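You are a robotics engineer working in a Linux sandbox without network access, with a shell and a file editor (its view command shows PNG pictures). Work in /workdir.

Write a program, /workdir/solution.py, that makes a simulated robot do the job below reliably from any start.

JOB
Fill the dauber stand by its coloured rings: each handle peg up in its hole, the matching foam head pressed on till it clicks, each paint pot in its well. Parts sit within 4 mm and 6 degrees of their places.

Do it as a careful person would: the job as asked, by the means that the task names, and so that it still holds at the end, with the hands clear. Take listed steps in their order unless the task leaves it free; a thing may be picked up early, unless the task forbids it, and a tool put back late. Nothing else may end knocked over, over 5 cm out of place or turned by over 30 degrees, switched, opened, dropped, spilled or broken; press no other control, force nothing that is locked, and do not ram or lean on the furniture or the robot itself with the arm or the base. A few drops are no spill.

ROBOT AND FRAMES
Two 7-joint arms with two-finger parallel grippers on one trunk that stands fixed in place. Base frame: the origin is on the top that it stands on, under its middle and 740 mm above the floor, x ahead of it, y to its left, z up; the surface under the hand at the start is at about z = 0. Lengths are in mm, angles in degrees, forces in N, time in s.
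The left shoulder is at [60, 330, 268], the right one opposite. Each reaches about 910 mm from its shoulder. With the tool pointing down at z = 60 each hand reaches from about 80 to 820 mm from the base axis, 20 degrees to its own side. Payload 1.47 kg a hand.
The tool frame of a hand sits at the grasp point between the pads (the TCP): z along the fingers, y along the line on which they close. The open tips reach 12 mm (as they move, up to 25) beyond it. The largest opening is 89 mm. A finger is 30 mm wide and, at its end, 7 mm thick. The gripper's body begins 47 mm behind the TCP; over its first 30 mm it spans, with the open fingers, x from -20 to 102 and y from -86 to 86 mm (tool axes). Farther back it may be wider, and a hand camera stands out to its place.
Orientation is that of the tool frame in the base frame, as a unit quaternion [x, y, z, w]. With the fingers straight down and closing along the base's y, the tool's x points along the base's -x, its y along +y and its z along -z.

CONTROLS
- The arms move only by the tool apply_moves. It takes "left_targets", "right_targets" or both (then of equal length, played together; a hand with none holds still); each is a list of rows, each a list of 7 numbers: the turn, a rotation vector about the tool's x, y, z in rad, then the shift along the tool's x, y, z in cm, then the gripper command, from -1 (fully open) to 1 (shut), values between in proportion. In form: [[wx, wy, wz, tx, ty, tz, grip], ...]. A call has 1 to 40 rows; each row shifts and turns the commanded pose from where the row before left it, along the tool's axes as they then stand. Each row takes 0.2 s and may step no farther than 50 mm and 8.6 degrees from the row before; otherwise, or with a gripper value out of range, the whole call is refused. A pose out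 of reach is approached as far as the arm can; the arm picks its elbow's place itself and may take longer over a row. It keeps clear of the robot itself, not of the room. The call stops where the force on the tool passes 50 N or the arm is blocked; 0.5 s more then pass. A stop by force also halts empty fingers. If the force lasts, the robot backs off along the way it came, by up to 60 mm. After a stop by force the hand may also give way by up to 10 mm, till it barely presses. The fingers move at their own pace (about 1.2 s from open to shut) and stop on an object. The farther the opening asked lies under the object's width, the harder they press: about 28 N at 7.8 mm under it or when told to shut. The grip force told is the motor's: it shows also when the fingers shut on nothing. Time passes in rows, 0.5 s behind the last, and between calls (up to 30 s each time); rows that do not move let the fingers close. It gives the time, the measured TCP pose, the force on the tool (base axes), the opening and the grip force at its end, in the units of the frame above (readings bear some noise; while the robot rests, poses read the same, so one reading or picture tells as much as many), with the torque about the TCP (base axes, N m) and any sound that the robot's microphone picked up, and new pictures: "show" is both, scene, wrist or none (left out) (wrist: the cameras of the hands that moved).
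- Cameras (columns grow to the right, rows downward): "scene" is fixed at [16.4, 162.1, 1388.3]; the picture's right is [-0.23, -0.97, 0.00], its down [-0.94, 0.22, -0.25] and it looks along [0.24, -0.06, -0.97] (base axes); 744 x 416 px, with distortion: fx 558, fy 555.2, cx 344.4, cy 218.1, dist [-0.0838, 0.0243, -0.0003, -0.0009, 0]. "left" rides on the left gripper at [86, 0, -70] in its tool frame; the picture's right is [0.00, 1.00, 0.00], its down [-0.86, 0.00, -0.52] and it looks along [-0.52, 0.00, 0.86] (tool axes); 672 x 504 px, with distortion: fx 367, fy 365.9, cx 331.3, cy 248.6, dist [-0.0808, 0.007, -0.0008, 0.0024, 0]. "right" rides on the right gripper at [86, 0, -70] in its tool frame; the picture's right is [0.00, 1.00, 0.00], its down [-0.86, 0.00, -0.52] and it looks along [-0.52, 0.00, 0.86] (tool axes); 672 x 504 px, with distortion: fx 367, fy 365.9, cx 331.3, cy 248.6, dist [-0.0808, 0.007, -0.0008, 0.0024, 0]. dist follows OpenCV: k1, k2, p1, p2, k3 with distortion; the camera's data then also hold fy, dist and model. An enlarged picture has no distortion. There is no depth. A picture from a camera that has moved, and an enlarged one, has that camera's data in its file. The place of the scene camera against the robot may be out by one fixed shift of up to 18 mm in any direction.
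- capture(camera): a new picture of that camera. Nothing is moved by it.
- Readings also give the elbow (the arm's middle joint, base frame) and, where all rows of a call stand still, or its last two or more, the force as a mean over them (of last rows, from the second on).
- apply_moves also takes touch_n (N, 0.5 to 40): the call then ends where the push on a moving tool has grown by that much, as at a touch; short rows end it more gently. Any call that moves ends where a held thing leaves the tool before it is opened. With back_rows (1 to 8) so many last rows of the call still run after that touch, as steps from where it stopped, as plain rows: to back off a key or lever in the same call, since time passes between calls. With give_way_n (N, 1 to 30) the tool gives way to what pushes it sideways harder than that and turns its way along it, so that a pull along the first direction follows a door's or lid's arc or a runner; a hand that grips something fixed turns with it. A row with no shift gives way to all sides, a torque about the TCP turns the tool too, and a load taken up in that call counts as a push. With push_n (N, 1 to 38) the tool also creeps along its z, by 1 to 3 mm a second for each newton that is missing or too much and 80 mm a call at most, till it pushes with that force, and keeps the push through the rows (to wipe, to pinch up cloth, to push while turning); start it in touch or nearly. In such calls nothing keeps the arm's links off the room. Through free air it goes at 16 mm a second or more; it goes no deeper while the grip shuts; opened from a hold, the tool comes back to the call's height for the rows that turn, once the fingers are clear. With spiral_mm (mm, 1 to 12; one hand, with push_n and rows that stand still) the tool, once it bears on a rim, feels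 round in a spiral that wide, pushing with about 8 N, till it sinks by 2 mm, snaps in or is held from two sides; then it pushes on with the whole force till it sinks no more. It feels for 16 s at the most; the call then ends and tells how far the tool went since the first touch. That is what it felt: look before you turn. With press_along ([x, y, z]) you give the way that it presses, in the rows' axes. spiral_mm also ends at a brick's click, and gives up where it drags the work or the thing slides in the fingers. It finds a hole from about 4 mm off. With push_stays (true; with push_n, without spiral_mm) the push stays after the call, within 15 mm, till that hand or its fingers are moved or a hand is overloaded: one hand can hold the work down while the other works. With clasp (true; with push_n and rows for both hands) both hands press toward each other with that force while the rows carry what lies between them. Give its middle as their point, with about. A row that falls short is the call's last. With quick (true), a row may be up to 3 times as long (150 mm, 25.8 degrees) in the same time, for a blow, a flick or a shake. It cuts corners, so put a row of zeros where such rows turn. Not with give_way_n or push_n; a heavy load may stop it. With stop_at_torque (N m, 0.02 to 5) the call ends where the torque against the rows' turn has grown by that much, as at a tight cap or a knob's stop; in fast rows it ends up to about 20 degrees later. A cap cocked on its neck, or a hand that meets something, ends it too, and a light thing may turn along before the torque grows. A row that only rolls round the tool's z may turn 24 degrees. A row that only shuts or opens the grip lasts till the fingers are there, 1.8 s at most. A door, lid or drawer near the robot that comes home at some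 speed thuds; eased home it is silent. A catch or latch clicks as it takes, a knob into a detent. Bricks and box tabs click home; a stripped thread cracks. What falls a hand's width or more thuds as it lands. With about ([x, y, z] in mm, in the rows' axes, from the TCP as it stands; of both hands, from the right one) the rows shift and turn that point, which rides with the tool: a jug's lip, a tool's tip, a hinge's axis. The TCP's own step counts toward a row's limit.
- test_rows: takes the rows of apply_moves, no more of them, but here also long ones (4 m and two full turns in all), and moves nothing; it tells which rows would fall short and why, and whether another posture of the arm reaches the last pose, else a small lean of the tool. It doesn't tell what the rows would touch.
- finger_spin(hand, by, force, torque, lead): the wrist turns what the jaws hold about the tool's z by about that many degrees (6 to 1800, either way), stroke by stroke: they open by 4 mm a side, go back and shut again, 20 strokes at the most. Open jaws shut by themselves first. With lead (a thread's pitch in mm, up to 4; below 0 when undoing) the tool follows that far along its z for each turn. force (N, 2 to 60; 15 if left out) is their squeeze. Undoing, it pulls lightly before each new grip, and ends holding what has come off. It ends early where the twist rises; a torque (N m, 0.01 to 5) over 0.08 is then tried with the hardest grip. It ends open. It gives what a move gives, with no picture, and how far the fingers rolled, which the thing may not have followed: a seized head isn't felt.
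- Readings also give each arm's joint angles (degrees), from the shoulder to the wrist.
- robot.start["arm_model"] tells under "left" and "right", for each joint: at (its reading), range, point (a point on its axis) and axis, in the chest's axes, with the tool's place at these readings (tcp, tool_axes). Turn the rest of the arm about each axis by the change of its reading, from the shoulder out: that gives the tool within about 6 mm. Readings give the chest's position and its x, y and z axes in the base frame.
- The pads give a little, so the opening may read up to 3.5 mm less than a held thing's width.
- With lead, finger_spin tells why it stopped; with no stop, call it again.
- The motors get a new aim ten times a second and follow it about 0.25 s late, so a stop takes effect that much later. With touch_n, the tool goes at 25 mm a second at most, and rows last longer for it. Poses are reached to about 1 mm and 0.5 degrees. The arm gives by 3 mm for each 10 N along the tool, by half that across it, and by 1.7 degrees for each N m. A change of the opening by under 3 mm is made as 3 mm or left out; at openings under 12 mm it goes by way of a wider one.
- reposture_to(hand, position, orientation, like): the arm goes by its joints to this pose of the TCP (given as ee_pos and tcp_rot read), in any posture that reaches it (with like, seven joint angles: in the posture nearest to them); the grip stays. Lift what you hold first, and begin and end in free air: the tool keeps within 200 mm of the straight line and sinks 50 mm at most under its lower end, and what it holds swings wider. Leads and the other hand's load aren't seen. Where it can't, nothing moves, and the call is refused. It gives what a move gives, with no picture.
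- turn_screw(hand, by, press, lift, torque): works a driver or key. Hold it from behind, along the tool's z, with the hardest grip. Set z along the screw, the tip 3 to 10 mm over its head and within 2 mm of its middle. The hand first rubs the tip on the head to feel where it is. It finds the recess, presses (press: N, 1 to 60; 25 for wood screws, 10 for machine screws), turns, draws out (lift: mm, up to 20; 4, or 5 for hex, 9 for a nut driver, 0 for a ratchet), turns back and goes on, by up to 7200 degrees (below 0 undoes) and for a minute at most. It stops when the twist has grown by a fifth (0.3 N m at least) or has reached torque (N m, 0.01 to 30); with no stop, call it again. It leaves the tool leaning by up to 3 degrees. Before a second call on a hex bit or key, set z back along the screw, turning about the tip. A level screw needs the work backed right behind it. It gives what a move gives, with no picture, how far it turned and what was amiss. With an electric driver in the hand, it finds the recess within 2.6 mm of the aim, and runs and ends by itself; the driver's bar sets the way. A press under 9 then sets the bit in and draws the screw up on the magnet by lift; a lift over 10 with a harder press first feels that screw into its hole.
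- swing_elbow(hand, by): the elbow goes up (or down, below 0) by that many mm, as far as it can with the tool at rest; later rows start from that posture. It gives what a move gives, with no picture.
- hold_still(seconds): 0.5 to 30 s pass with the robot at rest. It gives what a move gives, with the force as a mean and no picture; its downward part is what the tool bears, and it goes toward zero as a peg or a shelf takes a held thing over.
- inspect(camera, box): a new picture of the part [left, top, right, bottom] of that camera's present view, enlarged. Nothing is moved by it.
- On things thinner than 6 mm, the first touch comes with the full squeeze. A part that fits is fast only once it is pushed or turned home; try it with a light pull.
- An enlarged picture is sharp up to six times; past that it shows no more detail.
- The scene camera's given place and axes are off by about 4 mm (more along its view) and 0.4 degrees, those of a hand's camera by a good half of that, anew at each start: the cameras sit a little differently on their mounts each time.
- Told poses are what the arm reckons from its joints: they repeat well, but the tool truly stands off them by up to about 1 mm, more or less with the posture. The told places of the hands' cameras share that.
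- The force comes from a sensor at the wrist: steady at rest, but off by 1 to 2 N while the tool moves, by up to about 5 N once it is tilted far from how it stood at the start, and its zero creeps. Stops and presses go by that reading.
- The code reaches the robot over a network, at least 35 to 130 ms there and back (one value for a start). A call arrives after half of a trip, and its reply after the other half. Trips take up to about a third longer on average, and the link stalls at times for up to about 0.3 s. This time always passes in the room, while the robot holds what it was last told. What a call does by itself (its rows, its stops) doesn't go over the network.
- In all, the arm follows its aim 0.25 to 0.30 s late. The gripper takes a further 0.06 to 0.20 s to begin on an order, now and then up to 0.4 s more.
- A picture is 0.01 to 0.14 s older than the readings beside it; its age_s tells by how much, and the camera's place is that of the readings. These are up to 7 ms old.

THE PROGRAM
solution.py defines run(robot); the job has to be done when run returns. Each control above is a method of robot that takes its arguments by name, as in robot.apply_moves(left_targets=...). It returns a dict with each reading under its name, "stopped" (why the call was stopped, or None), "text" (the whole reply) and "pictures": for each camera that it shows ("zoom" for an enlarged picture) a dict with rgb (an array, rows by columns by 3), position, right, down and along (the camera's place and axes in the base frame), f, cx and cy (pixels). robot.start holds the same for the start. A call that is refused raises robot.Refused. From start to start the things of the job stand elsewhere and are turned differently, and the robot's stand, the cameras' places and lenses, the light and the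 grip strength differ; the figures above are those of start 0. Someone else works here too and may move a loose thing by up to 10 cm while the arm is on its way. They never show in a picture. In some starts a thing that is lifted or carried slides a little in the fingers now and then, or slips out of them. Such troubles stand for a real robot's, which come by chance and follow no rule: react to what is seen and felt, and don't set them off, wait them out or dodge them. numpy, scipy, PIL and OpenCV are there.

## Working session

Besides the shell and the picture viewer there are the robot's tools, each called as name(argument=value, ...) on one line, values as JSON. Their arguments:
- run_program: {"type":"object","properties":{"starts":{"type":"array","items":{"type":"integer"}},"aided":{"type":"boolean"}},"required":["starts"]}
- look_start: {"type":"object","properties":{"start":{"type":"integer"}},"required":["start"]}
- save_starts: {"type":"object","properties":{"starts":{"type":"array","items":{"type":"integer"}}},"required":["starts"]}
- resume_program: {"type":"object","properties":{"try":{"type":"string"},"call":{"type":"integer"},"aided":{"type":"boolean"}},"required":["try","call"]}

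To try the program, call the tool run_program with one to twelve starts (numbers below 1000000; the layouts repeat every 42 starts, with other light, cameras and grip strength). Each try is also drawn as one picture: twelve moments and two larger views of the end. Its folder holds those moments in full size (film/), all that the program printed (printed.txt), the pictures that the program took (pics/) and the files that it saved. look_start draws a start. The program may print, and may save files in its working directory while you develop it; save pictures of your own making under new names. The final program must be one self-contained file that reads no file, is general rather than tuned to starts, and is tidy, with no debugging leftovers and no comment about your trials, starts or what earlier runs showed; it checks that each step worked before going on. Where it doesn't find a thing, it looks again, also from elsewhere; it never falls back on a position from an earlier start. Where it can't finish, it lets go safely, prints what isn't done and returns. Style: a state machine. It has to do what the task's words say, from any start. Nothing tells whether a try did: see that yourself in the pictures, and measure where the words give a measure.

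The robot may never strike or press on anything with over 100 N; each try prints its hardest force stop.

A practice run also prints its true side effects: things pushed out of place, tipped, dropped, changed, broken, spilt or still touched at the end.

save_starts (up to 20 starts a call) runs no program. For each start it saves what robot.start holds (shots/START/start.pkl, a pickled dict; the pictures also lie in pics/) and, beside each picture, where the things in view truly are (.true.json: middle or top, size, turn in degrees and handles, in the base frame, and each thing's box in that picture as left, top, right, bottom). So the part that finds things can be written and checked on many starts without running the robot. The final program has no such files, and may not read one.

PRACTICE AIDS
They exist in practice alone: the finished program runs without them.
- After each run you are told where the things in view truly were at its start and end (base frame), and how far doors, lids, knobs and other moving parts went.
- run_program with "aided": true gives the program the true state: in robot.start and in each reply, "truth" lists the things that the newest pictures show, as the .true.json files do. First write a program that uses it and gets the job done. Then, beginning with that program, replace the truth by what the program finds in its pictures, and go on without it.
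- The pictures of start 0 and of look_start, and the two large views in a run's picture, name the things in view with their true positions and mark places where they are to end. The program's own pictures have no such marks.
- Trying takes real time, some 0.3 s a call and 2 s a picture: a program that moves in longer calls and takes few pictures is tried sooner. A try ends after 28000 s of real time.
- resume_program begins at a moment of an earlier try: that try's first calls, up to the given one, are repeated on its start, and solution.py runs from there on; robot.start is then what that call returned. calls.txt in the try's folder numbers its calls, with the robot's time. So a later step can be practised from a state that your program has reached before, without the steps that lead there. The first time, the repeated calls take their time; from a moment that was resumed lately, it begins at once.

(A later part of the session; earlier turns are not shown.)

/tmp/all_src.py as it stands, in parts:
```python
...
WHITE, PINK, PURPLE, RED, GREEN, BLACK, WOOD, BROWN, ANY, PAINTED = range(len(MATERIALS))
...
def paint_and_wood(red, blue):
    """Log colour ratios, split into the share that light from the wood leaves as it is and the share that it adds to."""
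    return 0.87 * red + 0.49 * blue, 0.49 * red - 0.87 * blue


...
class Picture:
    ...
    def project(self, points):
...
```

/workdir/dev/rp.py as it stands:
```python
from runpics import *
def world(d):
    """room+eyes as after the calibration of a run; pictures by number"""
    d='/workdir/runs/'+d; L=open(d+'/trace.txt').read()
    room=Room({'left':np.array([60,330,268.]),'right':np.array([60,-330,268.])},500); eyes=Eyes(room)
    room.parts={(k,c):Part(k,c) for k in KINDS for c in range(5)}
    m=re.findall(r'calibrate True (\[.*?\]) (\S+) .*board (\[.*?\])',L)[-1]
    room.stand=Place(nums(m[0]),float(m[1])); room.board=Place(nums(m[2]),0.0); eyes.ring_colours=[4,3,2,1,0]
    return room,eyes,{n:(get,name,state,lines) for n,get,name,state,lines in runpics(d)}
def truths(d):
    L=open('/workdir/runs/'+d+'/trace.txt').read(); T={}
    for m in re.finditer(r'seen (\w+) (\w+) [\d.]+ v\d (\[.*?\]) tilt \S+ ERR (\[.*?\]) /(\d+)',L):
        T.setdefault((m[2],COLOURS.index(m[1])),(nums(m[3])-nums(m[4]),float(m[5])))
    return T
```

run_program(starts=[100,103,112,114,117,96])

```text
start 100: the program ran to its end; ended at 561 s after 359 calls; force stops 0; side effects: none; picture: runs/023_start100/film.png
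truly, at the start (base frame, mm): white dauber handle middle [287.0, 148.0, 57.0], turned -90.0 degrees; white paint pot middle [309.0, -442.0, 32.0], turned 166.0 degrees; pink dauber handle middle [205.0, 148.0, 57.0], turned -90.0 degrees; pink paint pot middle [377.0, 30.0, 32.0], turned -91.0 degrees; purple dauber handle middle [287.0, 224.0, 57.0], turned -90.0 degrees; purple paint pot middle [369.0, -182.0, 32.0], turned -90.0 degrees; red dauber handle middle [205.0, 300.0, 57.0], turned -90.0 degrees; red paint pot middle [327.0, 283.0, 32.0], turned 38.0 degrees; green dauber handle middle [205.0, 224.0, 57.0], turned -90.0 degrees; green paint pot middle [394.0, -343.0, 32.0], turned -128.0 degrees; white foam head middle [225.0, -422.0, 30.0], turned -81.0 degrees; pink foam head middle [294.0, -357.0, 30.0], turned -52.0 degrees; purple foam head middle [230.0, -345.0, 30.0], turned -96.0 degrees; red foam head middle [77.0, -230.0, 21.0], turned 125.0 degrees; green foam head middle [310.0, -278.0, 30.0], turned 71.0 degrees; dauber stand middle [268.0, -70.0, 29.0], turned -90.0 degrees
truly, at the end (base frame, mm): white dauber handle middle [297.0, 58.0, 65.0], turned -90.0 degrees; white paint pot middle [242.0, 58.0, 38.0], turned -45.0 degrees; pink dauber handle middle [297.0, -6.0, 65.0], turned 165.0 degrees; pink paint pot middle [242.0, -5.0, 38.0], turned 118.0 degrees; purple dauber handle middle [297.0, -70.0, 65.0], turned -104.0 degrees; purple paint pot middle [242.0, -70.0, 38.0], turned 45.0 degrees; red dauber handle middle [297.0, -134.0, 65.0], turned 105.0 degrees; red paint pot middle [243.0, -134.0, 38.0], turned -49.0 degrees; green dauber handle middle [297.0, -198.0, 65.0], turned 105.0 degrees; green paint pot middle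 [243.0, -198.0, 38.0], turned -113.0 degrees; white foam head middle [297.0, 58.0, 124.0], turned 24.0 degrees; pink foam head middle [297.0, -6.0, 124.0], turned 39.0 degrees; purple foam head middle [297.0, -70.0, 124.0], turned -9.0 degrees; red foam head middle [297.0, -134.0, 124.0], turned 111.0 degrees; green foam head middle [297.0, -198.0, 124.0], turned 71.0 degrees; lilac t-shirt middle [115.0, -786.0, 32.0], its own corners (two of the hem, then the upper outer ends) [[69.0, -783.0, 2.0], [115.0, -800.0, 1.0], [164.0, -864.0, 1.0], [105.0, -679.0, 4.0]], the middle of its top edge [166.0, -760.0, 2.0], 21% lying open
The stand is filled.

start 103: the program ran to its end; ended at 589 s after 388 calls; force stops 0; side effects: none; picture: runs/023_start103/film.png
truly, at the start (base frame, mm): white dauber handle middle [337.0, 198.0, 57.0], turned -90.0 degrees; white paint pot middle [406.0, -477.0, 17.0], turned -179.0 degrees; pink dauber handle middle [255.0, 198.0, 57.0], turned -90.0 degrees; pink paint pot middle [480.0, 155.0, 32.0], turned -179.0 degrees; purple dauber handle middle [337.0, 274.0, 57.0], turned -90.0 degrees; purple paint pot middle [438.0, -218.0, 32.0], turned -66.0 degrees; red dauber handle middle [255.0, 350.0, 57.0], turned -90.0 degrees; red paint pot middle [394.0, 318.0, 32.0], turned 24.0 degrees; green dauber handle middle [255.0, 274.0, 57.0], turned -90.0 degrees; green paint pot middle [437.0, -323.0, 32.0], turned 171.0 degrees; white foam head middle [211.0, -410.0, 30.0], turned -63.0 degrees; pink foam head middle [342.0, -344.0, 30.0], turned 82.0 degrees; purple foam head middle [279.0, -278.0, 30.0], turned 103.0 degrees; red foam head middle [188.0, -245.0, 26.0], turned 126.0 degrees; green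 foam head middle [361.0, -217.0, 30.0], turned 5.0 degrees; dauber stand middle [318.0, -20.0, 29.0], turned -90.0 degrees
truly, at the end (base frame, mm): white paint pot middle [292.0, 108.0, 38.0], turned 67.0 degrees; pink dauber handle middle [347.0, 44.0, 65.0], turned -74.0 degrees; pink paint pot middle [292.0, 44.0, 38.0], turned -104.0 degrees; purple dauber handle middle [347.0, -20.0, 65.0], turned -120.0 degrees; purple paint pot middle [292.0, -20.0, 38.0], turned 24.0 degrees; red dauber handle middle [347.0, -84.0, 65.0], turned -90.0 degrees; red paint pot middle [292.0, -84.0, 38.0], turned -36.0 degrees; green paint pot middle [292.0, -148.0, 38.0], turned -129.0 degrees; white foam head middle [347.0, 107.0, 124.0], turned 102.0 degrees; pink foam head middle [347.0, 44.0, 125.0], turned 97.0 degrees; purple foam head middle [347.0, -20.0, 124.0], turned 178.0 degrees; red foam head middle [347.0, -84.0, 124.0], turned -159.0 degrees; green foam head middle [347.0, -148.0, 124.0], turned 20.0 degrees; lilac t-shirt middle [165.0, -736.0, 32.0], its own corners (two of the hem, then the upper outer ends) [[119.0, -733.0, 2.0], [164.0, -750.0, 1.0], [214.0, -814.0, 1.0], [155.0, -629.0, 4.0]], the middle of its top edge [216.0, -710.0, 2.0], 21% lying open
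The stand is filled.

start 112: the program ran to its end; ended at 880 s after 510 calls; force stops 0; side effects: none; picture: runs/023_start112/film.png
truly, at the start (base frame, mm): white dauber handle middle [337.0, 198.0, 57.0], turned -90.0 degrees; white paint pot middle [337.0, -390.0, 32.0], turned -90.0 degrees; pink dauber handle middle [255.0, 198.0, 57.0], turned -90.0 degrees; pink paint pot middle [453.0, 134.0, 32.0], turned 177.0 degrees; purple dauber handle middle [337.0, 274.0, 57.0], turned -90.0 degrees; purple paint pot middle [415.0, -136.0, 32.0], turned -95.0 degrees; red dauber handle middle [255.0, 350.0, 57.0], turned -90.0 degrees; red paint pot middle [354.0, 385.0, 32.0], turned 26.0 degrees; green dauber handle middle [255.0, 274.0, 57.0], turned -90.0 degrees; green paint pot middle [466.0, -304.0, 32.0], turned 62.0 degrees; white foam head middle [131.0, -403.0, 21.0], turned -164.0 degrees; pink foam head middle [354.0, -327.0, 30.0], turned 46.0 degrees; purple foam head middle [256.0, -335.0, 30.0], turned 15.0 degrees; red foam head middle [126.0, -219.0, 21.0], turned -57.0 degrees; green foam head middle [397.0, -238.0, 30.0], turned 179.0 degrees; dauber stand middle [318.0, -20.0, 29.0], turned -90.0 degrees
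truly, at the end (base frame, mm): white dauber handle middle [347.0, 108.0, 65.0], turned -120.0 degrees; white paint pot middle [292.0, 108.0, 38.0], turned 13.0 degrees; pink dauber handle middle [347.0, 44.0, 65.0], turned -75.0 degrees; pink paint pot middle [292.0, 44.0, 38.0], turned -78.0 degrees; purple dauber handle middle [347.0, -20.0, 65.0], turned -119.0 degrees; purple paint pot middle [292.0, -20.0, 38.0], turned 40.0 degrees; red dauber handle middle [347.0, -84.0, 65.0], turned -90.0 degrees; red paint pot middle [292.0, -84.0, 38.0], turned -64.0 degrees; green paint pot middle [292.0, -148.0, 38.0], turned 92.0 degrees; white foam head middle [131.0, -403.0, 21.0], turned -164.0 degrees; pink foam head middle [347.0, 44.0, 124.0], turned 76.0 degrees; purple foam head middle [347.0, -20.0, 124.0], turned 120.0 degrees; red foam head middle [347.0, -84.0, 124.0], turned -56.0 degrees; green foam head middle [347.0, -148.0, 124.0], turned 177.0 degrees; lilac t-shirt middle [165.0, -736.0, 32.0], its own corners (two of the hem, then the upper outer ends) [[119.0, -733.0, 2.0], [164.0, -750.0, 1.0], [214.0, -814.0, 1.0], [155.0, -629.0, 4.0]], the middle of its top edge [216.0, -710.0, 2.0], 21% lying open
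the green head is not where it was seen
the white head is not where it was seen
the white head is not where it was seen
the white head is not where it was seen
the white head is not where it was seen
a view is left out: no way for the left hand
the white head is not where it was seen
approach: no way for the right hand
Not done: white head

start 114: the program ran to its end; ended at 617 s after 412 calls; force stops 0; side effects: none; picture: runs/023_start114/film.png
truly, at the start (base frame, mm): white dauber handle middle [337.0, 148.0, 57.0], turned -90.0 degrees; white paint pot middle [337.0, -440.0, 32.0], turned -90.0 degrees; pink dauber handle middle [255.0, 148.0, 57.0], turned -90.0 degrees; pink paint pot middle [476.0, 47.0, 32.0], turned -162.0 degrees; purple dauber handle middle [337.0, 224.0, 57.0], turned -90.0 degrees; purple paint pot middle [419.0, -288.0, 32.0], turned -90.0 degrees; red dauber handle middle [255.0, 300.0, 57.0], turned -90.0 degrees; red paint pot middle [364.0, 293.0, 32.0], turned 153.0 degrees; green dauber handle middle [255.0, 224.0, 57.0], turned -90.0 degrees; green paint pot middle [473.0, -310.0, 32.0], turned 132.0 degrees; white foam head middle [230.0, -420.0, 30.0], turned 176.0 degrees; pink foam head middle [337.0, -364.0, 30.0], turned -90.0 degrees; purple foam head middle [263.0, -318.0, 30.0], turned 99.0 degrees; red foam head middle [164.0, -185.0, 20.0], turned 96.0 degrees; green foam head middle [337.0, -288.0, 30.0], turned -90.0 degrees; dauber stand middle [318.0, -70.0, 29.0], turned -90.0 degrees
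truly, at the end (base frame, mm): white dauber handle middle [347.0, 58.0, 65.0], turned -105.0 degrees; white paint pot middle [292.0, 58.0, 38.0], turned 45.0 degrees; pink dauber handle middle [347.0, -6.0, 65.0], turned -135.0 degrees; pink paint pot middle [292.0, -6.0, 38.0], turned 94.0 degrees; purple dauber handle middle [347.0, -70.0, 65.0], turned 166.0 degrees; purple paint pot middle [292.0, -70.0, 38.0], turned 75.0 degrees; red dauber handle middle [347.0, -134.0, 65.0], turned 120.0 degrees; red paint pot middle [292.0, -133.0, 38.0], turned 49.0 degrees; green dauber handle middle [347.0, -198.0, 65.0], turned 120.0 degrees; green paint pot middle [292.0, -198.0, 38.0], turned 147.0 degrees; white foam head middle [347.0, 58.0, 124.0], turned -109.0 degrees; pink foam head middle [347.0, -6.0, 124.0], turned 0.0 degrees; purple foam head middle [347.0, -70.0, 124.0], turned 99.0 degrees; red foam head middle [347.0, -134.0, 124.0], turned 46.0 degrees; green foam head middle [347.0, -198.0, 124.0], turned -90.0 degrees; lilac t-shirt middle [165.0, -786.0, 32.0], its own corners (two of the hem, then the upper outer ends) [[119.0, -783.0, 2.0], [165.0, -800.0, 1.0], [214.0, -864.0, 1.0], [155.0, -679.0, 4.0]], the middle of its top edge [216.0, -760.0, 2.0], 21% lying open
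sweep: the views of the stand's rings don't agree
The stand is filled.

start 117: the program ran to its end; ended at 553 s after 359 calls; force stops 0; side effects: none; picture: runs/023_start117/film.png
truly, at the start (base frame, mm): white dauber handle middle [337.0, 98.0, 57.0], turned -90.0 degrees; white paint pot middle [353.0, -496.0, 32.0], turned 138.0 degrees; pink dauber handle middle [255.0, 98.0, 57.0], turned -90.0 degrees; pink paint pot middle [486.0, 53.0, 32.0], turned 50.0 degrees; purple dauber handle middle [337.0, 174.0, 57.0], turned -90.0 degrees; purple paint pot middle [469.0, -294.0, 32.0], turned 159.0 degrees; red dauber handle middle [255.0, 250.0, 57.0], turned -90.0 degrees; red paint pot middle [422.0, 255.0, 32.0], turned 82.0 degrees; green dauber handle middle [255.0, 174.0, 57.0], turned -90.0 degrees; green paint pot middle [473.0, -377.0, 32.0], turned 35.0 degrees; white foam head middle [286.0, -521.0, 30.0], turned -146.0 degrees; pink foam head middle [359.0, -398.0, 30.0], turned 116.0 degrees; purple foam head middle [292.0, -414.0, 30.0], turned 97.0 degrees; red foam head middle [177.0, -189.0, 21.0], turned -145.0 degrees; green foam head middle [337.0, -338.0, 30.0], turned -90.0 degrees; dauber stand middle [318.0, -120.0, 29.0], turned -90.0 degrees
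truly, at the end (base frame, mm): white dauber handle middle [347.0, 8.0, 65.0], turned -135.0 degrees; white paint pot middle [292.0, 8.0, 38.0], turned -132.0 degrees; pink dauber handle middle [347.0, -56.0, 65.0], turned -105.0 degrees; pink paint pot middle [292.0, -56.0, 38.0], turned 65.0 degrees; purple dauber handle middle [347.0, -120.0, 65.0], turned 165.0 degrees; purple paint pot middle [292.0, -120.0, 38.0], turned -142.0 degrees; red dauber handle middle [347.0, -184.0, 65.0], turned -59.0 degrees; red paint pot middle [293.0, -184.0, 38.0], turned 8.0 degrees; green dauber handle middle [347.0, -248.0, 65.0], turned 105.0 degrees; green paint pot middle [292.0, -247.0, 38.0], turned 99.0 degrees; white foam head middle [347.0, 8.0, 124.0], turned -26.0 degrees; pink foam head middle [347.0, -56.0, 124.0], turned 176.0 degrees; purple foam head middle [347.0, -120.0, 124.0], turned 126.0 degrees; red foam head middle [347.0, -184.0, 124.0], turned -111.0 degrees; green foam head middle [347.0, -248.0, 124.0], turned -90.0 degrees; lilac t-shirt middle [165.0, -836.0, 32.0], its own corners (two of the hem, then the upper outer ends) [[119.0, -833.0, 2.0], [165.0, -850.0, 1.0], [214.0, -914.0, 1.0], [155.0, -729.0, 4.0]], the middle of its top edge [216.0, -810.0, 2.0], 21% lying open
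a view is left out: no way for the left hand
The stand is filled.

start 96: the program ran to its end; ended at 512 s after 348 calls; force stops 0; side effects: none; picture: runs/023_start96/film.png
truly, at the start (base frame, mm): white dauber handle middle [337.0, 198.0, 57.0], turned -90.0 degrees; white paint pot middle [337.0, -390.0, 32.0], turned -90.0 degrees; pink dauber handle middle [255.0, 198.0, 57.0], turned -90.0 degrees; pink paint pot middle [473.0, 165.0, 32.0], turned 59.0 degrees; purple dauber handle middle [337.0, 274.0, 57.0], turned -90.0 degrees; purple paint pot middle [467.0, -142.0, 32.0], turned 170.0 degrees; red dauber handle middle [255.0, 350.0, 57.0], turned -90.0 degrees; red paint pot middle [366.0, 442.0, 23.0], turned 172.0 degrees; green dauber handle middle [255.0, 274.0, 57.0], turned -90.0 degrees; green paint pot middle [423.0, -285.0, 32.0], turned -73.0 degrees; white foam head middle [243.0, -367.0, 30.0], turned 92.0 degrees; pink foam head middle [365.0, -317.0, 30.0], turned -84.0 degrees; purple foam head middle [255.0, -314.0, 30.0], turned -90.0 degrees; red foam head middle [226.0, -231.0, 30.0], turned 147.0 degrees; green foam head middle [337.0, -238.0, 30.0], turned -90.0 degrees; dauber stand middle [318.0, -20.0, 29.0], turned -90.0 degrees
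truly, at the end (base frame, mm): white dauber handle middle [347.0, 108.0, 65.0], turned -105.0 degrees; white paint pot middle [292.0, 108.0, 38.0], turned 0.0 degrees; pink dauber handle middle [347.0, 44.0, 65.0], turned -75.0 degrees; pink paint pot middle [292.0, 44.0, 38.0], turned 0.0 degrees; purple dauber handle middle [347.0, -20.0, 65.0], turned -120.0 degrees; purple paint pot middle [292.0, -20.0, 38.0], turned -115.0 degrees; red dauber handle middle [347.0, -84.0, 65.0], turned 137.0 degrees; red paint pot middle [293.0, -84.0, 38.0], turned 98.0 degrees; green dauber handle middle [347.0, -148.0, 65.0], turned 135.0 degrees; green paint pot middle [292.0, -148.0, 38.0], turned 2.0 degrees; white foam head middle [347.0, 108.0, 124.0], turned -133.0 degrees; pink foam head middle [347.0, 44.0, 125.0], turned -54.0 degrees; purple foam head middle [347.0, -20.0, 124.0], turned -15.0 degrees; red foam head middle [347.0, -84.0, 124.0], turned -139.0 degrees; green foam head middle [347.0, -148.0, 124.0], turned -90.0 degrees; lilac t-shirt middle [165.0, -736.0, 32.0], its own corners (two of the hem, then the upper outer ends) [[119.0, -733.0, 2.0], [164.0, -750.0, 1.0], [214.0, -814.0, 1.0], [155.0, -629.0, 4.0]], the middle of its top edge [216.0, -710.0, 2.0], 21% lying open
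The stand is filled.
```

```bash
cd /workdir; grep -n -i "white head" runs/023_start112/trace.txt | cut -c1-200 | head -60; head -40 runs/023_start114/trace.txt | cut -c1-250
```

```text
24:      seen white head 0.57 v2 [ 130.9 -402.7   21.5] tilt 167.8
230:APPROACH white head t 409.6
235:CHOOSE white head t 421.2
236:APPROACH white head t 421.2
242:CHOOSE white head t 445.3
243:APPROACH white head t 445.3
247:  >> the white head is not where it was seen
248:CHOOSE white head t 455.3
249:SEARCH white head t 455.3
251:    at_home white head 0.00 share 0.00 [347.2 107.4 124.2] tilt 0.0
253:    at_home white head 0.00 share 0.00 [347.2 107.4 124.2] tilt 0.0
255:    at_home white head 0.00 share 0.00 [347.2 107.4 124.2] tilt 0.0
257:      seen white head 0.49 v1 [ 197.2 -131.    29.2] tilt 88.1
259:CHOOSE white head t 481.6
260:APPROACH white head t 481.6
264:  >> the white head is not where it was seen
266:CHOOSE white head t 499.3
267:SEARCH white head t 499.3
269:    at_home white head 0.00 share 0.00 [347.2 107.4 124.2] tilt 0.0
271:    at_home white head 0.00 share 0.00 [347.2 107.4 124.2] tilt 0.0
273:    at_home white head 0.00 share 0.00 [347.2 107.4 124.2] tilt 0.0
275:    at_home white head 0.07 share 0.78 [349.3 107.2 124.2] tilt 0.0
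277:      seen white head 0.46 v1 [283.9 409.   22.2] tilt 166.8
279:CHOOSE white head t 547.2
280:APPROACH white head t 547.2
284:  >> the white head is not where it was seen
286:CHOOSE white head t 557.3
287:SEARCH white head t 557.3
289:    at_home white head 0.00 share 0.00 [347.2 107.4 124.2] tilt 0.0
291:      seen white head 0.46 v1 [414.2 407.   20.3] tilt 87.8
292:CHOOSE white head t 567.0
293:APPROACH white head t 567.0
297:  >> the white head is not where it was seen
298:CHOOSE white head t 583.0
299:SEARCH white head t 583.0
301:    at_home white head 0.00 share 0.00 [347.2 107.4 124.2] tilt 0.0
303:    at_home white head 0.00 share 0.00 [347.2 107.4 124.2] tilt 0.0
305:    at_home white head 0.00 share 0.00 [347.2 107.4 124.2] tilt 0.0
307:    at_home white head 0.07 share 0.79 [349.7 107.4 124.2] tilt 0.0
309:    at_home white head 0.00 share 0.00 [347.2 107.4 124.2] tilt 0.0
311:    at_home white head 0.00 share 0.00 [347.2 107.4 124.2] tilt 0.0
313:    at_home white head 0.00 share 0.55 [345.3 107.4 124.2] tilt 0.0
315:    at_home white head 0.00 share 0.00 [347.2 107.4 124.2] tilt 0.0
318:    at_home white head 0.00 share 0.00 [347.2 107.4 124.2] tilt 0.0
320:    at_home white head 0.00 share 0.00 [347.2 107.4 124.2] tilt 0.0
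322:    at_home white head 0.00 share 0.00 [347.2 107.4 124.2] tilt 0.0
324:    at_home white head 0.00 share 0.00 [347.2 107.4 124.2] tilt 0.0
326:    at_home white head 0.00 share 0.00 [347.2 107.4 124.2] tilt 0.0
329:      seen white head 0.69 v1 [ 130.7 -403.4   21.3] tilt 0.0
331:CHOOSE white head t 674.9
332:APPROACH white head t 674.9
336:CHOOSE white head t 683.7
337:APPROACH white head t 683.7
341:  >> the white head is not where it was seen
342:CHOOSE white head t 691.2
343:SEARCH white head t 691.2
345:      seen white head 0.64 v1 [ 129.7 -402.2   19.5] tilt 87.0
346:CHOOSE white head t 696.8
347:APPROACH white head t 696.8
351:RECOVER white head t 701.2
SURVEY  t 0.0
    pic 1 right tcp [399.9, -220.4, 350.3] w 88.8 yaw -180 lean -14 track 0.5 0.18
    call reposture_to {'hand': 'right'} t 10.7 stopped: None [] z [ 330.8 -719.3  351. ] w 88.8 F [0.0, -0.2, -0.1]
    pic 2 left tcp [400.1, 219.8, 350.3] w 88.8 yaw 180 lean -14 track 0.4 0.29
SWEEP  t 19.0
    pic 3 left tcp [349.0, -5.8, 228.1] w 88.8 yaw -180 lean -11 track 1.2 0.42
    pic 4 left tcp [328.9, -32.2, 227.6] w 88.8 yaw 110 lean -11 track 0.8 0.40
    pic 5 left tcp [298.9, -23.8, 226.9] w 88.8 yaw 40 lean -11 track 0.7 0.57
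    calibrate False [317.42, -6.98] 0.11 mount [85.971, -0.659, -71.731] [-0.1006, 0.0462, 0.0281] cast [0.06, -0.1] board [382.1, -72.1]
  >> sweep: the views of the stand's rings don't agree
  !! SETBACK
RECOVER  t 30.4
SURVEY  t 30.4
    pic 6 right tcp [400.4, -100.3, 350.2] w 88.8 yaw -180 lean -14 track 0.5 0.01
    pic 7 left tcp [400.1, 99.5, 350.4] w 88.8 yaw 180 lean -14 track 0.6 0.26
SWEEP  t 46.7
    pic 8 left tcp [346.1, -72.1, 226.0] w 88.8 yaw -180 lean -11 track 0.9 0.14
    pic 9 left tcp [327.5, -97.9, 225.8] w 88.8 yaw 110 lean -11 track 0.7 0.18
    pic 10 left tcp [294.8, -90.0, 225.4] w 88.8 yaw 40 lean -11 track 0.7 0.55
    calibrate True [317.33, -70.8] 0.12 mount [85.544, -0.412, -71.993] [-0.061, 0.0002, 0.0062] cast [0.0246, -0.0708] board [381.7, -71.4]
    pic 11 left tcp [423.5, 227.6, 224.5] w 88.8 yaw 180 lean -9 track 2.6 0.37
    pic 12 left tcp [367.9, 192.0, 224.0] w 88.8 yaw 70 lean -9 track 0.6 0.18
    pic 13 left tcp [162.0, 139.2, 209.9] w 88.8 yaw -180 lean 4 track 0.4 0.12
    pic 14 right tcp [345.4, -70.8, 228.0] w 88.8 yaw -180 lean -11 track 0.6 0.25
    pic 15 right tcp [327.3, -44.0, 227.1] w 88.8 yaw -110 lean -11 track 0.6 0.39
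    pic 16 right tcp [295.5, -52.7, 227.0] w 88.8 yaw -40 lean -11 track 0.5 0.38
    calibrate True [317.53, -70.17] 0.19 mount [84.252, 2.15, -69.169] [-0.2458, 0.0023, -0.0581] cast [0.035, -0.0619] board [379.6, -71.5]
    pic 17 right tcp [421.6, -368.7, 227.7] w 88.8 yaw -180 lean -9 track 1.9 0.26
    pic 18 right tcp [363.6, -333.7, 226.2] w 88.8 yaw -70 lean -9 track 0.2 0.27
    pic 19 right tcp [121.6, -137.6, 225.7] w 88.8 yaw 180 lean -9 track 0.7 0.50
      seen white handle 0.78 v3 [336.7 147.2  57. ] tilt 0.1
      seen pink handle 0.83 v3 [254.4 147.   57. ] tilt 0.1
      seen purple handle 0.72 v3 [336.7 223.2  57. ] tilt 0.1
      seen red handle 0.85 v2 [254.7 299.   57. ] tilt 0.1
      seen green handle 0.85 v2 [254.4 223.   57. ] tilt 0.1
      seen white head 0.58 v2 [ 230.7 -420.2   30.3] tilt 0.0
      seen pink head 0.71 v3 [ 337.1 -364.1   30.3] tilt 0.1
      seen purple head 0.81 v3 [ 262.9 -318.4   30.2] tilt 0.1
      seen red head 0.82 v3 [ 163.8 -186.3   19.6] tilt 90.4
      seen green head 0.84 v3 [ 336.8 -288.2   30.2] tilt 0.1
```

View /workdir/runs/023_start112/film.png

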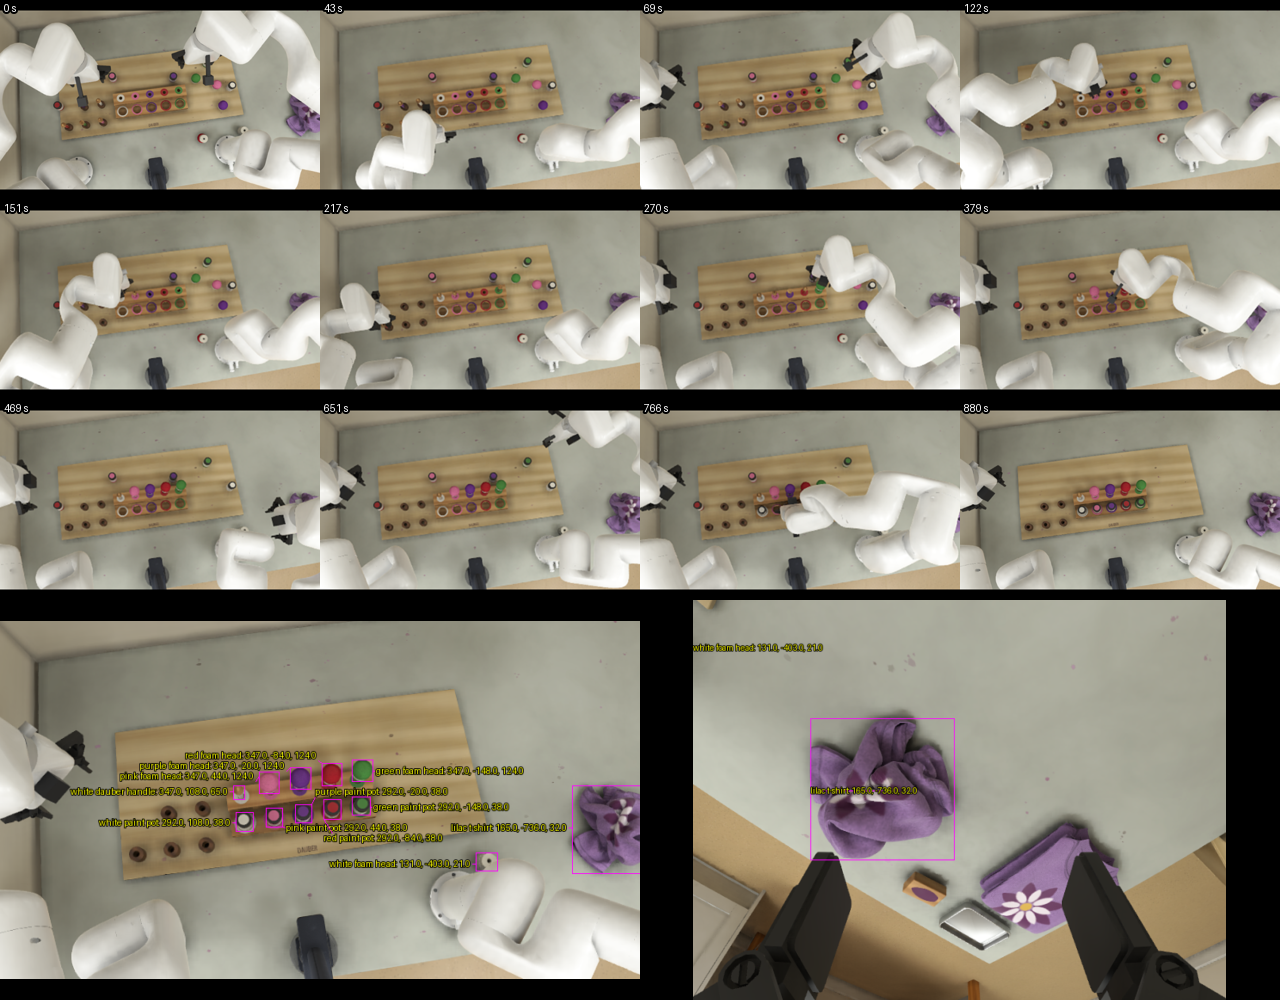

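```bash
cd /workdir; sed -n '20,30p;228,262p;326,356p' runs/023_start112/trace.txt | cut -c1-220; cat dev/pm.py; cat dev/t6.py; ls dev
```

```text
      seen pink handle 0.73 v3 [255.3 197.5  57. ] tilt 0.0
      seen purple handle 0.70 v3 [337.  273.8  57. ] tilt 0.0
      seen red handle 0.82 v3 [254.6 349.6  56.9] tilt 0.1
      seen green handle 0.82 v3 [254.9 273.6  56.9] tilt 0.1
      seen white head 0.57 v2 [ 130.9 -402.7   21.5] tilt 167.8
      seen pink head 0.77 v3 [ 354.  -327.    30.2] tilt 0.1
      seen purple head 0.85 v3 [ 256.1 -334.9   30.1] tilt 0.0
      seen red head 0.86 v3 [ 126.2 -218.9   20.8] tilt 170.2
      seen green head 0.92 v3 [ 397.1 -237.9   30.1] tilt 0.0
      seen white pot 0.74 v3 [ 337.  -390.1   31.5] tilt 0.1
      seen pink pot 0.77 v3 [453.5 134.1  31.5] tilt 0.0
    at_home purple head 0.85 share 1.00 [347.4 -20.1 124. ] tilt 0.1
CHOOSE purple head t 409.6
APPROACH white head t 409.6
    plan right pitch 113.0 LYING at 25.0
    call reposture_to {'hand': 'right'} t 418.7 stopped: None [] z [ 192.  -444.8  229.6] w 55.8 F [0.3, 0.9, 0.3]
    pic 49 right tcp [192.8, -444.9, 70.3] w 55.8 yaw -27 lean -59 track 0.2 0.10
    examine True 0.87 head v2 [ 131.4 -402.7   22. ] tilt 177.3
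CHOOSE white head t 421.2
APPROACH white head t 421.2
    plan right pitch 134.0 LYING at 25.0
    call reposture_to {'hand': 'right'} t 429.1 stopped: None [] z [ 186.2 -426.4  230.2] w 55.8 F [0.0, 0.4, 0.3]
    test_rows [ 138.4 -405.8   32.3] right hand would fall short: row 2 (row 2: the arm would meet the robot's body; short by 10.0 mm and 0.0 degrees; no clear posture reaches the last pose from here; it does with the to
    pic 50 right tcp [155.3, -458.1, 78.1] w 55.8 yaw -67 lean -48 track 0.4 0.33
    examine True 0.53 head v1 [ 131.6 -403.6   21.2] tilt 0.0
CHOOSE white head t 445.3
APPROACH white head t 445.3
    plan right pitch 35.0 HOME at 25.0
    pic 51 right tcp [165.2, -436.0, 90.4] w 55.8 yaw 135 lean 35 track 1.2 0.51
    examine False 0.00 head v0 [ 131.6 -403.6   21.2] tilt 0.0
  >> the white head is not where it was seen
CHOOSE white head t 455.3
SEARCH white head t 455.3
    pic 52 right tcp [188.5, -402.8, 179.6] w 88.9 yaw -180 lean 4 track 0.9 0.27
    at_home white head 0.00 share 0.00 [347.2 107.4 124.2] tilt 0.0
    pic 53 right tcp [132.8, -460.7, 179.8] w 88.9 yaw 90 lean 4 track 1.0 0.20
    at_home white head 0.00 share 0.00 [347.2 107.4 124.2] tilt 0.0
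    pic 54 right tcp [189.0, -403.0, 180.0] w 88.9 yaw 180 lean 4 track 0.5 0.25
    at_home white head 0.00 share 0.00 [347.2 107.4 124.2] tilt 0.0
    pic 55 right tcp [490.0, -120.9, 188.1] w 88.9 yaw -160 lean -9 track 1.5 0.28
      seen white head 0.49 v1 [ 197.2 -131.    29.2] tilt 88.1
    cpu 10
CHOOSE white head t 481.6
APPROACH white head t 481.6
    plan left pitch -101.0 LYING at 25.0
    pic 56 left tcp [182.4, -133.1, 106.5] w 56.2 yaw -164 lean -13 track 2.7 0.62
    at_home white head 0.00 share 0.00 [347.2 107.4 124.2] tilt 0.0
    call reposture_to {'hand': 'right'} t 671.2 stopped: None [] z [ 329.7 -486.6  229.7] w 88.9 F [0.2, 0.6, 0.0]
    pic 79 right tcp [51.0, -486.4, 190.3] w 88.9 yaw -140 lean -21 track 0.5 0.20
      seen white head 0.69 v1 [ 130.7 -403.4   21.3] tilt 0.0
    cpu 28
CHOOSE white head t 674.9
APPROACH white head t 674.9
    plan right pitch 35.0 HOME at 25.0
    pic 80 right tcp [163.0, -436.0, 90.3] w 55.8 yaw 135 lean 35 track 0.3 0.22
    examine True 0.50 head v1 [ 129.7 -401.7   23.3] tilt 166.4
CHOOSE white head t 683.7
APPROACH white head t 683.7
    plan right pitch -124.0 LYING at 25.0
    pic 81 right tcp [169.2, -439.5, 84.1] w 55.8 yaw 136 lean 42 track 0.2 0.18
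    examine False 0.00 head v0 [ 129.7 -401.7   23.3] tilt 166.4
  >> the white head is not where it was seen
CHOOSE white head t 691.2
SEARCH white head t 691.2
    pic 82 right tcp [184.2, -420.9, 179.3] w 88.9 yaw 160 lean 4 track 0.4 0.29
      seen white head 0.64 v1 [ 129.7 -402.2   19.5] tilt 87.0
CHOOSE white head t 696.8
APPROACH white head t 696.8
    plan right pitch 35.0 STANDING at 25.0
  >> approach: no way for the right hand
  !! SETBACK
RECOVER white head t 701.2
CHOOSE white head t 701.2
APPROACH white pot t 701.2
    plan right pitch 0.0 HOME at 35.0
    pic 83 right tcp [337.4, -390.1, 124.4] w 49.5 yaw -105 lean 0 track 0.6 0.33
    examine True 0.83 pot v3 [ 337.3 -389.9   31.4] tilt 0.1
"""montage of trace pictures: pm.py RUN n n n ..."""
import sys,glob,cv2,numpy as np
d='/workdir/runs/'+sys.argv[1]; files=sorted(f for f in glob.glob(d+'/pics/*.png') if '/000_' not in f); T=[]
for n in map(int,sys.argv[2:]):
    im=cv2.imread(files[n-1]); cv2.putText(im,str(n),(5,25),0,.8,(0,0,255),2); T.append(im)
c=min(3,len(T)) if len(T)!=4 else 2
while len(T)%c: T.append(T[0]*0)
cv2.imwrite('/tmp/m.png',np.vstack([np.hstack(T[i:i+c]) for i in range(0,len(T),c)]))
"""replay the sweep's scan of some runs"""
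from rp import *
import resource
def one(d):
    room,eyes,P=world(d); L=open(f'/workdir/runs/{d}/trace.txt').read()
    pics=[P[n][0]() for n in P if P[n][2] in('SURVEY','SWEEP')]
    T=truths(d); t=time.process_time(); eyes.scan(pics); bad=[]
    for key,p in room.parts.items():
        e=None if p.pose is None or key not in T else np.linalg.norm(p.middle-T[key][0])
        if e is None or e>3.5 or not p.sure or len(p.views)<2: bad.append(f"{p.name} {p.score:.2f} v{len(p.views)} err {e if e is None else round(e,1)}")
    return f"{d} cpu {time.process_time()-t:.0f} rss {resource.getrusage(0).ru_maxrss//1024} {bad}"
from multiprocessing import Pool
with Pool(2) as Q:
    for r in Q.imap(one,[os.path.basename(d) for a in sys.argv[1:] for d in sorted(glob.glob(f'/workdir/runs/{a}*')) if 'seen' in open(d+'/trace.txt').read()]): print(r,flush=True)
collect.py
d1.py
d2.py
d3.py
d4.py
d5.py
d6.py
d7.py
d8.py
data.py
dbg1.py
e1.py
e2.py
e3.py
e4.py
ed.py
fake.py
fake2.py
inh.py
kin.py
mont.py
ortho.py
pm.py
rp.py
runpics.py
sim.py
stress.py
t1.py
t1b.py
t2.py
t3.py
t4.py
t5.py
t6.py
tr.sh
trace.py
v1.py
v10.py
v11.py
v12.py
v13.py
v2.py
v3.py
v4.py
v5.py
v6.py
v7.py
v8.py
v9.py
vis.py
xlib.py
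```

```bash
cd /workdir/dev; python pm.py 023_start112 49 50 51 52 53 79; cat rp.py
```

```text
from runpics import *
def world(d):
    """room+eyes as after the calibration of a run; pictures by number"""
    d='/workdir/runs/'+d; L=open(d+'/trace.txt').read()
    room=Room({'left':np.array([60,330,268.]),'right':np.array([60,-330,268.])},500); eyes=Eyes(room)
    room.parts={(k,c):Part(k,c) for k in KINDS for c in range(5)}
    m=re.findall(r'calibrate True (\[.*?\]) (\S+) .*board (\[.*?\])',L)[-1]
    room.stand=Place(nums(m[0]),float(m[1])); room.board=Place(nums(m[2]),0.0); eyes.ring_colours=[4,3,2,1,0]
    return room,eyes,{n:(get,name,state,lines) for n,get,name,state,lines in runpics(d)}
def truths(d):
    L=open('/workdir/runs/'+d+'/trace.txt').read(); T={}
    for m in re.finditer(r'seen (\w+) (\w+) [\d.]+ v\d (\[.*?\]) tilt \S+ ERR (\[.*?\]) /(\d+)',L):
        T.setdefault((m[2],COLOURS.index(m[1])),(nums(m[3])-nums(m[4]),float(m[5])))
    return T
```

View /tmp/m.png

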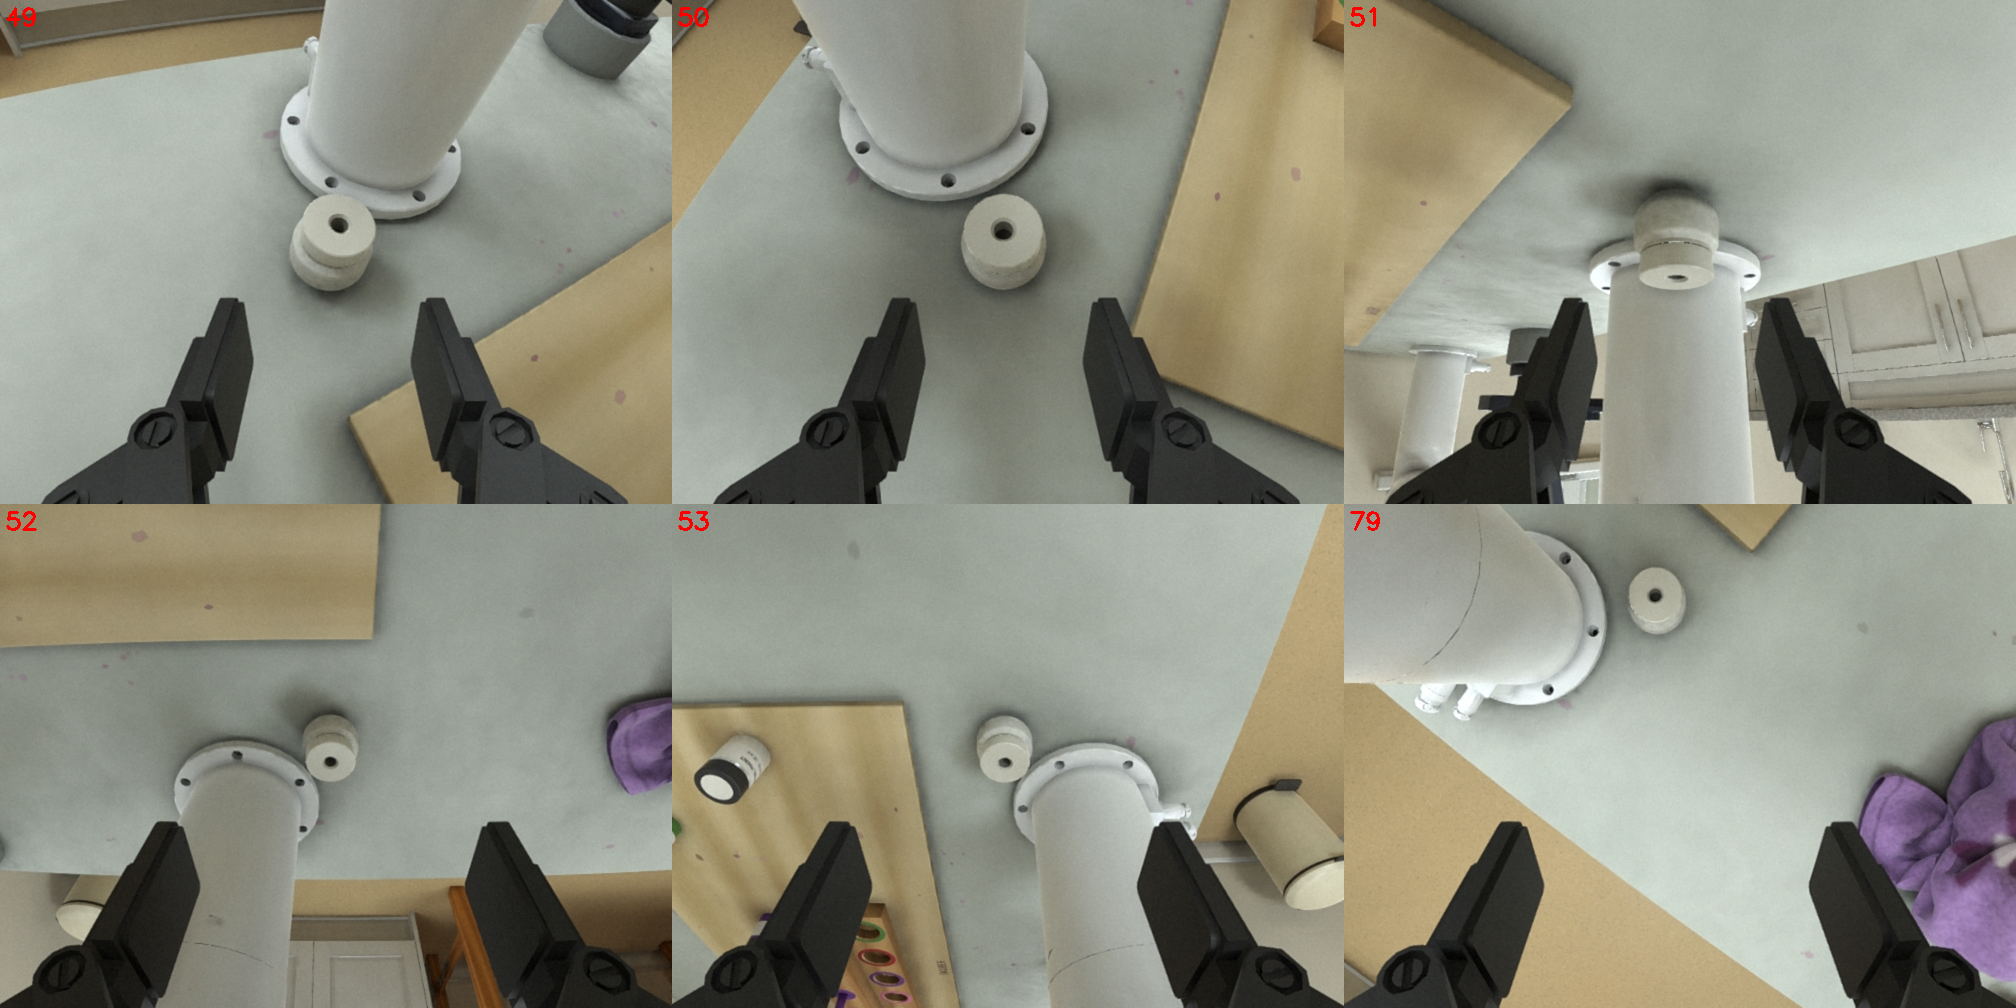

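```bash
cd /workdir/dev; cat runpics.py; grep calibrate ../runs/023_start*/trace.txt | cut -c1-220; cat > w1.py <<'EOF'
from rp import *
room,eyes,P=world('023_start112')
part=room.parts['head',0]
T=[]
for n in (49,50,51,52,53,79):
    pic=P[n][0](); c=pic.project(np.array([131.,-403,21])).astype(int)
    s=(slice(max(0,c[1]-70),max(0,c[1]-70)+140),slice(c[0]-70,c[0]+70))
    paint,wood=paint_and_wood(pic.chroma[...,0],pic.chroma[...,1])
    print(n,pic.cast,'paint',paint[c[1]-30:c[1]+31:10,c[0]].round(2),'wood',wood[c[1]-30:c[1]+31:10,c[0]].round(2))
    a=pic.rgb[s][...,::-1].astype(np.uint8); b=np.repeat((pic.likeness[...,WHITE][s].astype(float)*255).astype(np.uint8)[...,None],3,2)
    T.append(cv2.resize(np.vstack([a,b]),None,fx=2,fy=2))
cv2.imwrite('/tmp/m.png',np.hstack(T))
EOF
python w1.py
```

```text
from vis import *
import re,json,os
from PIL import Image
def nums(s): return np.array([float(x) for x in re.findall(r'-?\d+\.?\d*(?:e-?\d+)?',s)])
def runpics(d):
    """yields (n, picture, part name, state, following trace lines)"""
    L=open(d+'/trace.txt').read().splitlines(); files=sorted(f for f in glob.glob(d+'/pics/*.png') if '/000_' not in f)
    cams={h:Camera() for h in HANDS}; hand=None
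    for l in L:
        if l.strip().startswith('pic '): hand=l.split()[2]
        if 'calibrate True' in l:
            c=cams[hand]; m=re.search(r'mount (\[.*?\]) (\[.*?\]) cast (\[.*?\])',l); c.mount=Pose(nums(m[1]),c.told_mount.R@turn(np.radians(nums(m[2])))); c.cast=nums(m[3])
    state=name=''
    for i,l in enumerate(L):
        if l[:1].isupper(): w=l.split(); state,name=w[0],' '.join(w[1:3])
        m=re.match(r'\s+pic (\d+) (\w+) tcp (\[.*?\]) w ([\d.]+)',l)
        if m:
            j=i+1
            while j<len(L) and not L[j].strip().startswith('pic '): j+=1
            def get(m=m):
                f=files[int(m[1])-1]; data=json.load(open(f[:-3]+'json')); data['rgb']=np.array(Image.open(f).convert('RGB')); assert m[2] in f
                P=Picture(data,cams[m[2]],nums(m[3]),float(m[4])); P.raw=data['rgb']; P.width=float(m[4]); return P
            yield int(m[1]),get,name,state,L[i:j]
def inhand_cases(d):
    for n,get,name,state,lines in runpics(d):
        for l in lines:
            m=re.search(r'in_hand ([\d.]+) foot (\[.*?\]) was (\[.*?\]) axis (\[.*?\]) was (\[.*?\]) (\[.*?\]) tilt [\d.]+ ERR (\[.*?\])',l)
            if m:
                a=np.radians(nums(m[5])); ax=np.array([a[0],a[1],-np.sqrt(max(0,1-a@a))]); w=name.split()
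                yield n,get,Part(w[1],COLOURS.index(w[0])),Pose(nums(m[3]),frame_around(ax)),nums(m[6])-nums(m[7])
../runs/023_start100/trace.txt:    calibrate True [268.04, -70.02] -0.14 mount [82.969, 1.856, -70.659] [-0.1102, 0.0611, -0.0141] cast [0.0634, -0.1017] board [331.8, -67.7]
../runs/023_start100/trace.txt:    calibrate True [267.63, -70.49] -0.06 mount [84.523, 0.819, -73.103] [-0.0609, 0.066, 0.0127] cast [0.0447, -0.0762] board [330.0, -70.7]
../runs/023_start103/trace.txt:    calibrate True [318.14, -20.15] -0.26 mount [84.125, 2.775, -70.652] [0.2249, 0.0954, -0.0016] cast [0.0465, -0.0984] board [380.4, -17.5]
../runs/023_start103/trace.txt:    calibrate True [318.32, -20.18] -0.13 mount [85.977, -0.427, -70.092] [-0.1083, -0.0022, 0.0085] cast [0.0522, -0.1062] board [380.1, -20.7]
../runs/023_start112/trace.txt:    calibrate True [318.08, -19.99] 0.22 mount [91.376, 0.478, -76.458] [0.1173, -0.0321, 0.0292] cast [0.0346, -0.095] board [379.7, -22.9]
../runs/023_start112/trace.txt:    calibrate True [318.11, -20.04] -0.01 mount [87.365, -0.253, -69.13] [-0.1781, 0.1607, 0.0709] cast [-0.0049, -0.0711] board [380.4, -20.6]
../runs/023_start114/trace.txt:    calibrate False [317.42, -6.98] 0.11 mount [85.971, -0.659, -71.731] [-0.1006, 0.0462, 0.0281] cast [0.06, -0.1] board [382.1, -72.1]
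../runs/023_start114/trace.txt:    calibrate True [317.33, -70.8] 0.12 mount [85.544, -0.412, -71.993] [-0.061, 0.0002, 0.0062] cast [0.0246, -0.0708] board [381.7, -71.4]
../runs/023_start114/trace.txt:    calibrate True [317.53, -70.17] 0.19 mount [84.252, 2.15, -69.169] [-0.2458, 0.0023, -0.0581] cast [0.035, -0.0619] board [379.6, -71.5]
../runs/023_start117/trace.txt:    calibrate True [317.96, -120.11] 0.06 mount [86.901, -0.02, -73.629] [0.0683, 0.0251, 0.0156] cast [0.0723, -0.1258] board [381.9, -121.2]
../runs/023_start117/trace.txt:    calibrate True [317.75, -120.31] 0.11 mount [83.115, -1.473, -68.429] [-0.0876, 0.0757, 0.0629] cast [0.0698, -0.111] board [380.4, -121.0]
../runs/023_start96/trace.txt:    calibrate True [318.31, -20.45] -0.22 mount [85.554, 0.693, -70.62] [-0.0347, 0.3125, 0.1055] cast [0.0481, -0.0975] board [380.0, -18.0]
../runs/023_start96/trace.txt:    calibrate True [317.99, -20.24] -0.02 mount [85.479, -1.423, -68.903] [0.0511, 0.1921, 0.0894] cast [0.0089, -0.0789] board [380.0, -20.8]
49 [-0.   -0.07] paint [-0.01 -0.   -0.01 -0.01 -0.02 -0.03 -0.02] wood [0.01 0.01 0.   0.   0.05 0.07 0.02]
50 [-0.   -0.07] paint [-0.01 -0.01 -0.05 -0.   -0.01 -0.   -0.01] wood [0.02 0.08 0.13 0.02 0.03 0.02 0.04]
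51 [-0.   -0.07] paint [-0.03 -0.02 -0.02 -0.01 -0.02 -0.03 -0.01] wood [0.06 0.05 0.03 0.01 0.08 0.09 0.  ]
52 [-0.   -0.07] paint [-0.02 -0.03 -0.03 -0.02 -0.02 -0.03 -0.01] wood [0.07 0.08 0.1  0.01 0.   0.13 0.01]
53 [-0.   -0.07] paint [-0.03 -0.01 -0.02 -0.01 -0.01 -0.   -0.  ] wood [-0.01 -0.01  0.01  0.01  0.    0.01  0.01]
79 [-0.   -0.07] paint [-0.02  0.   -0.01 -0.01 -0.01 -0.02 -0.01] wood [ 0.04  0.03  0.03  0.04  0.02  0.   -0.01]
```

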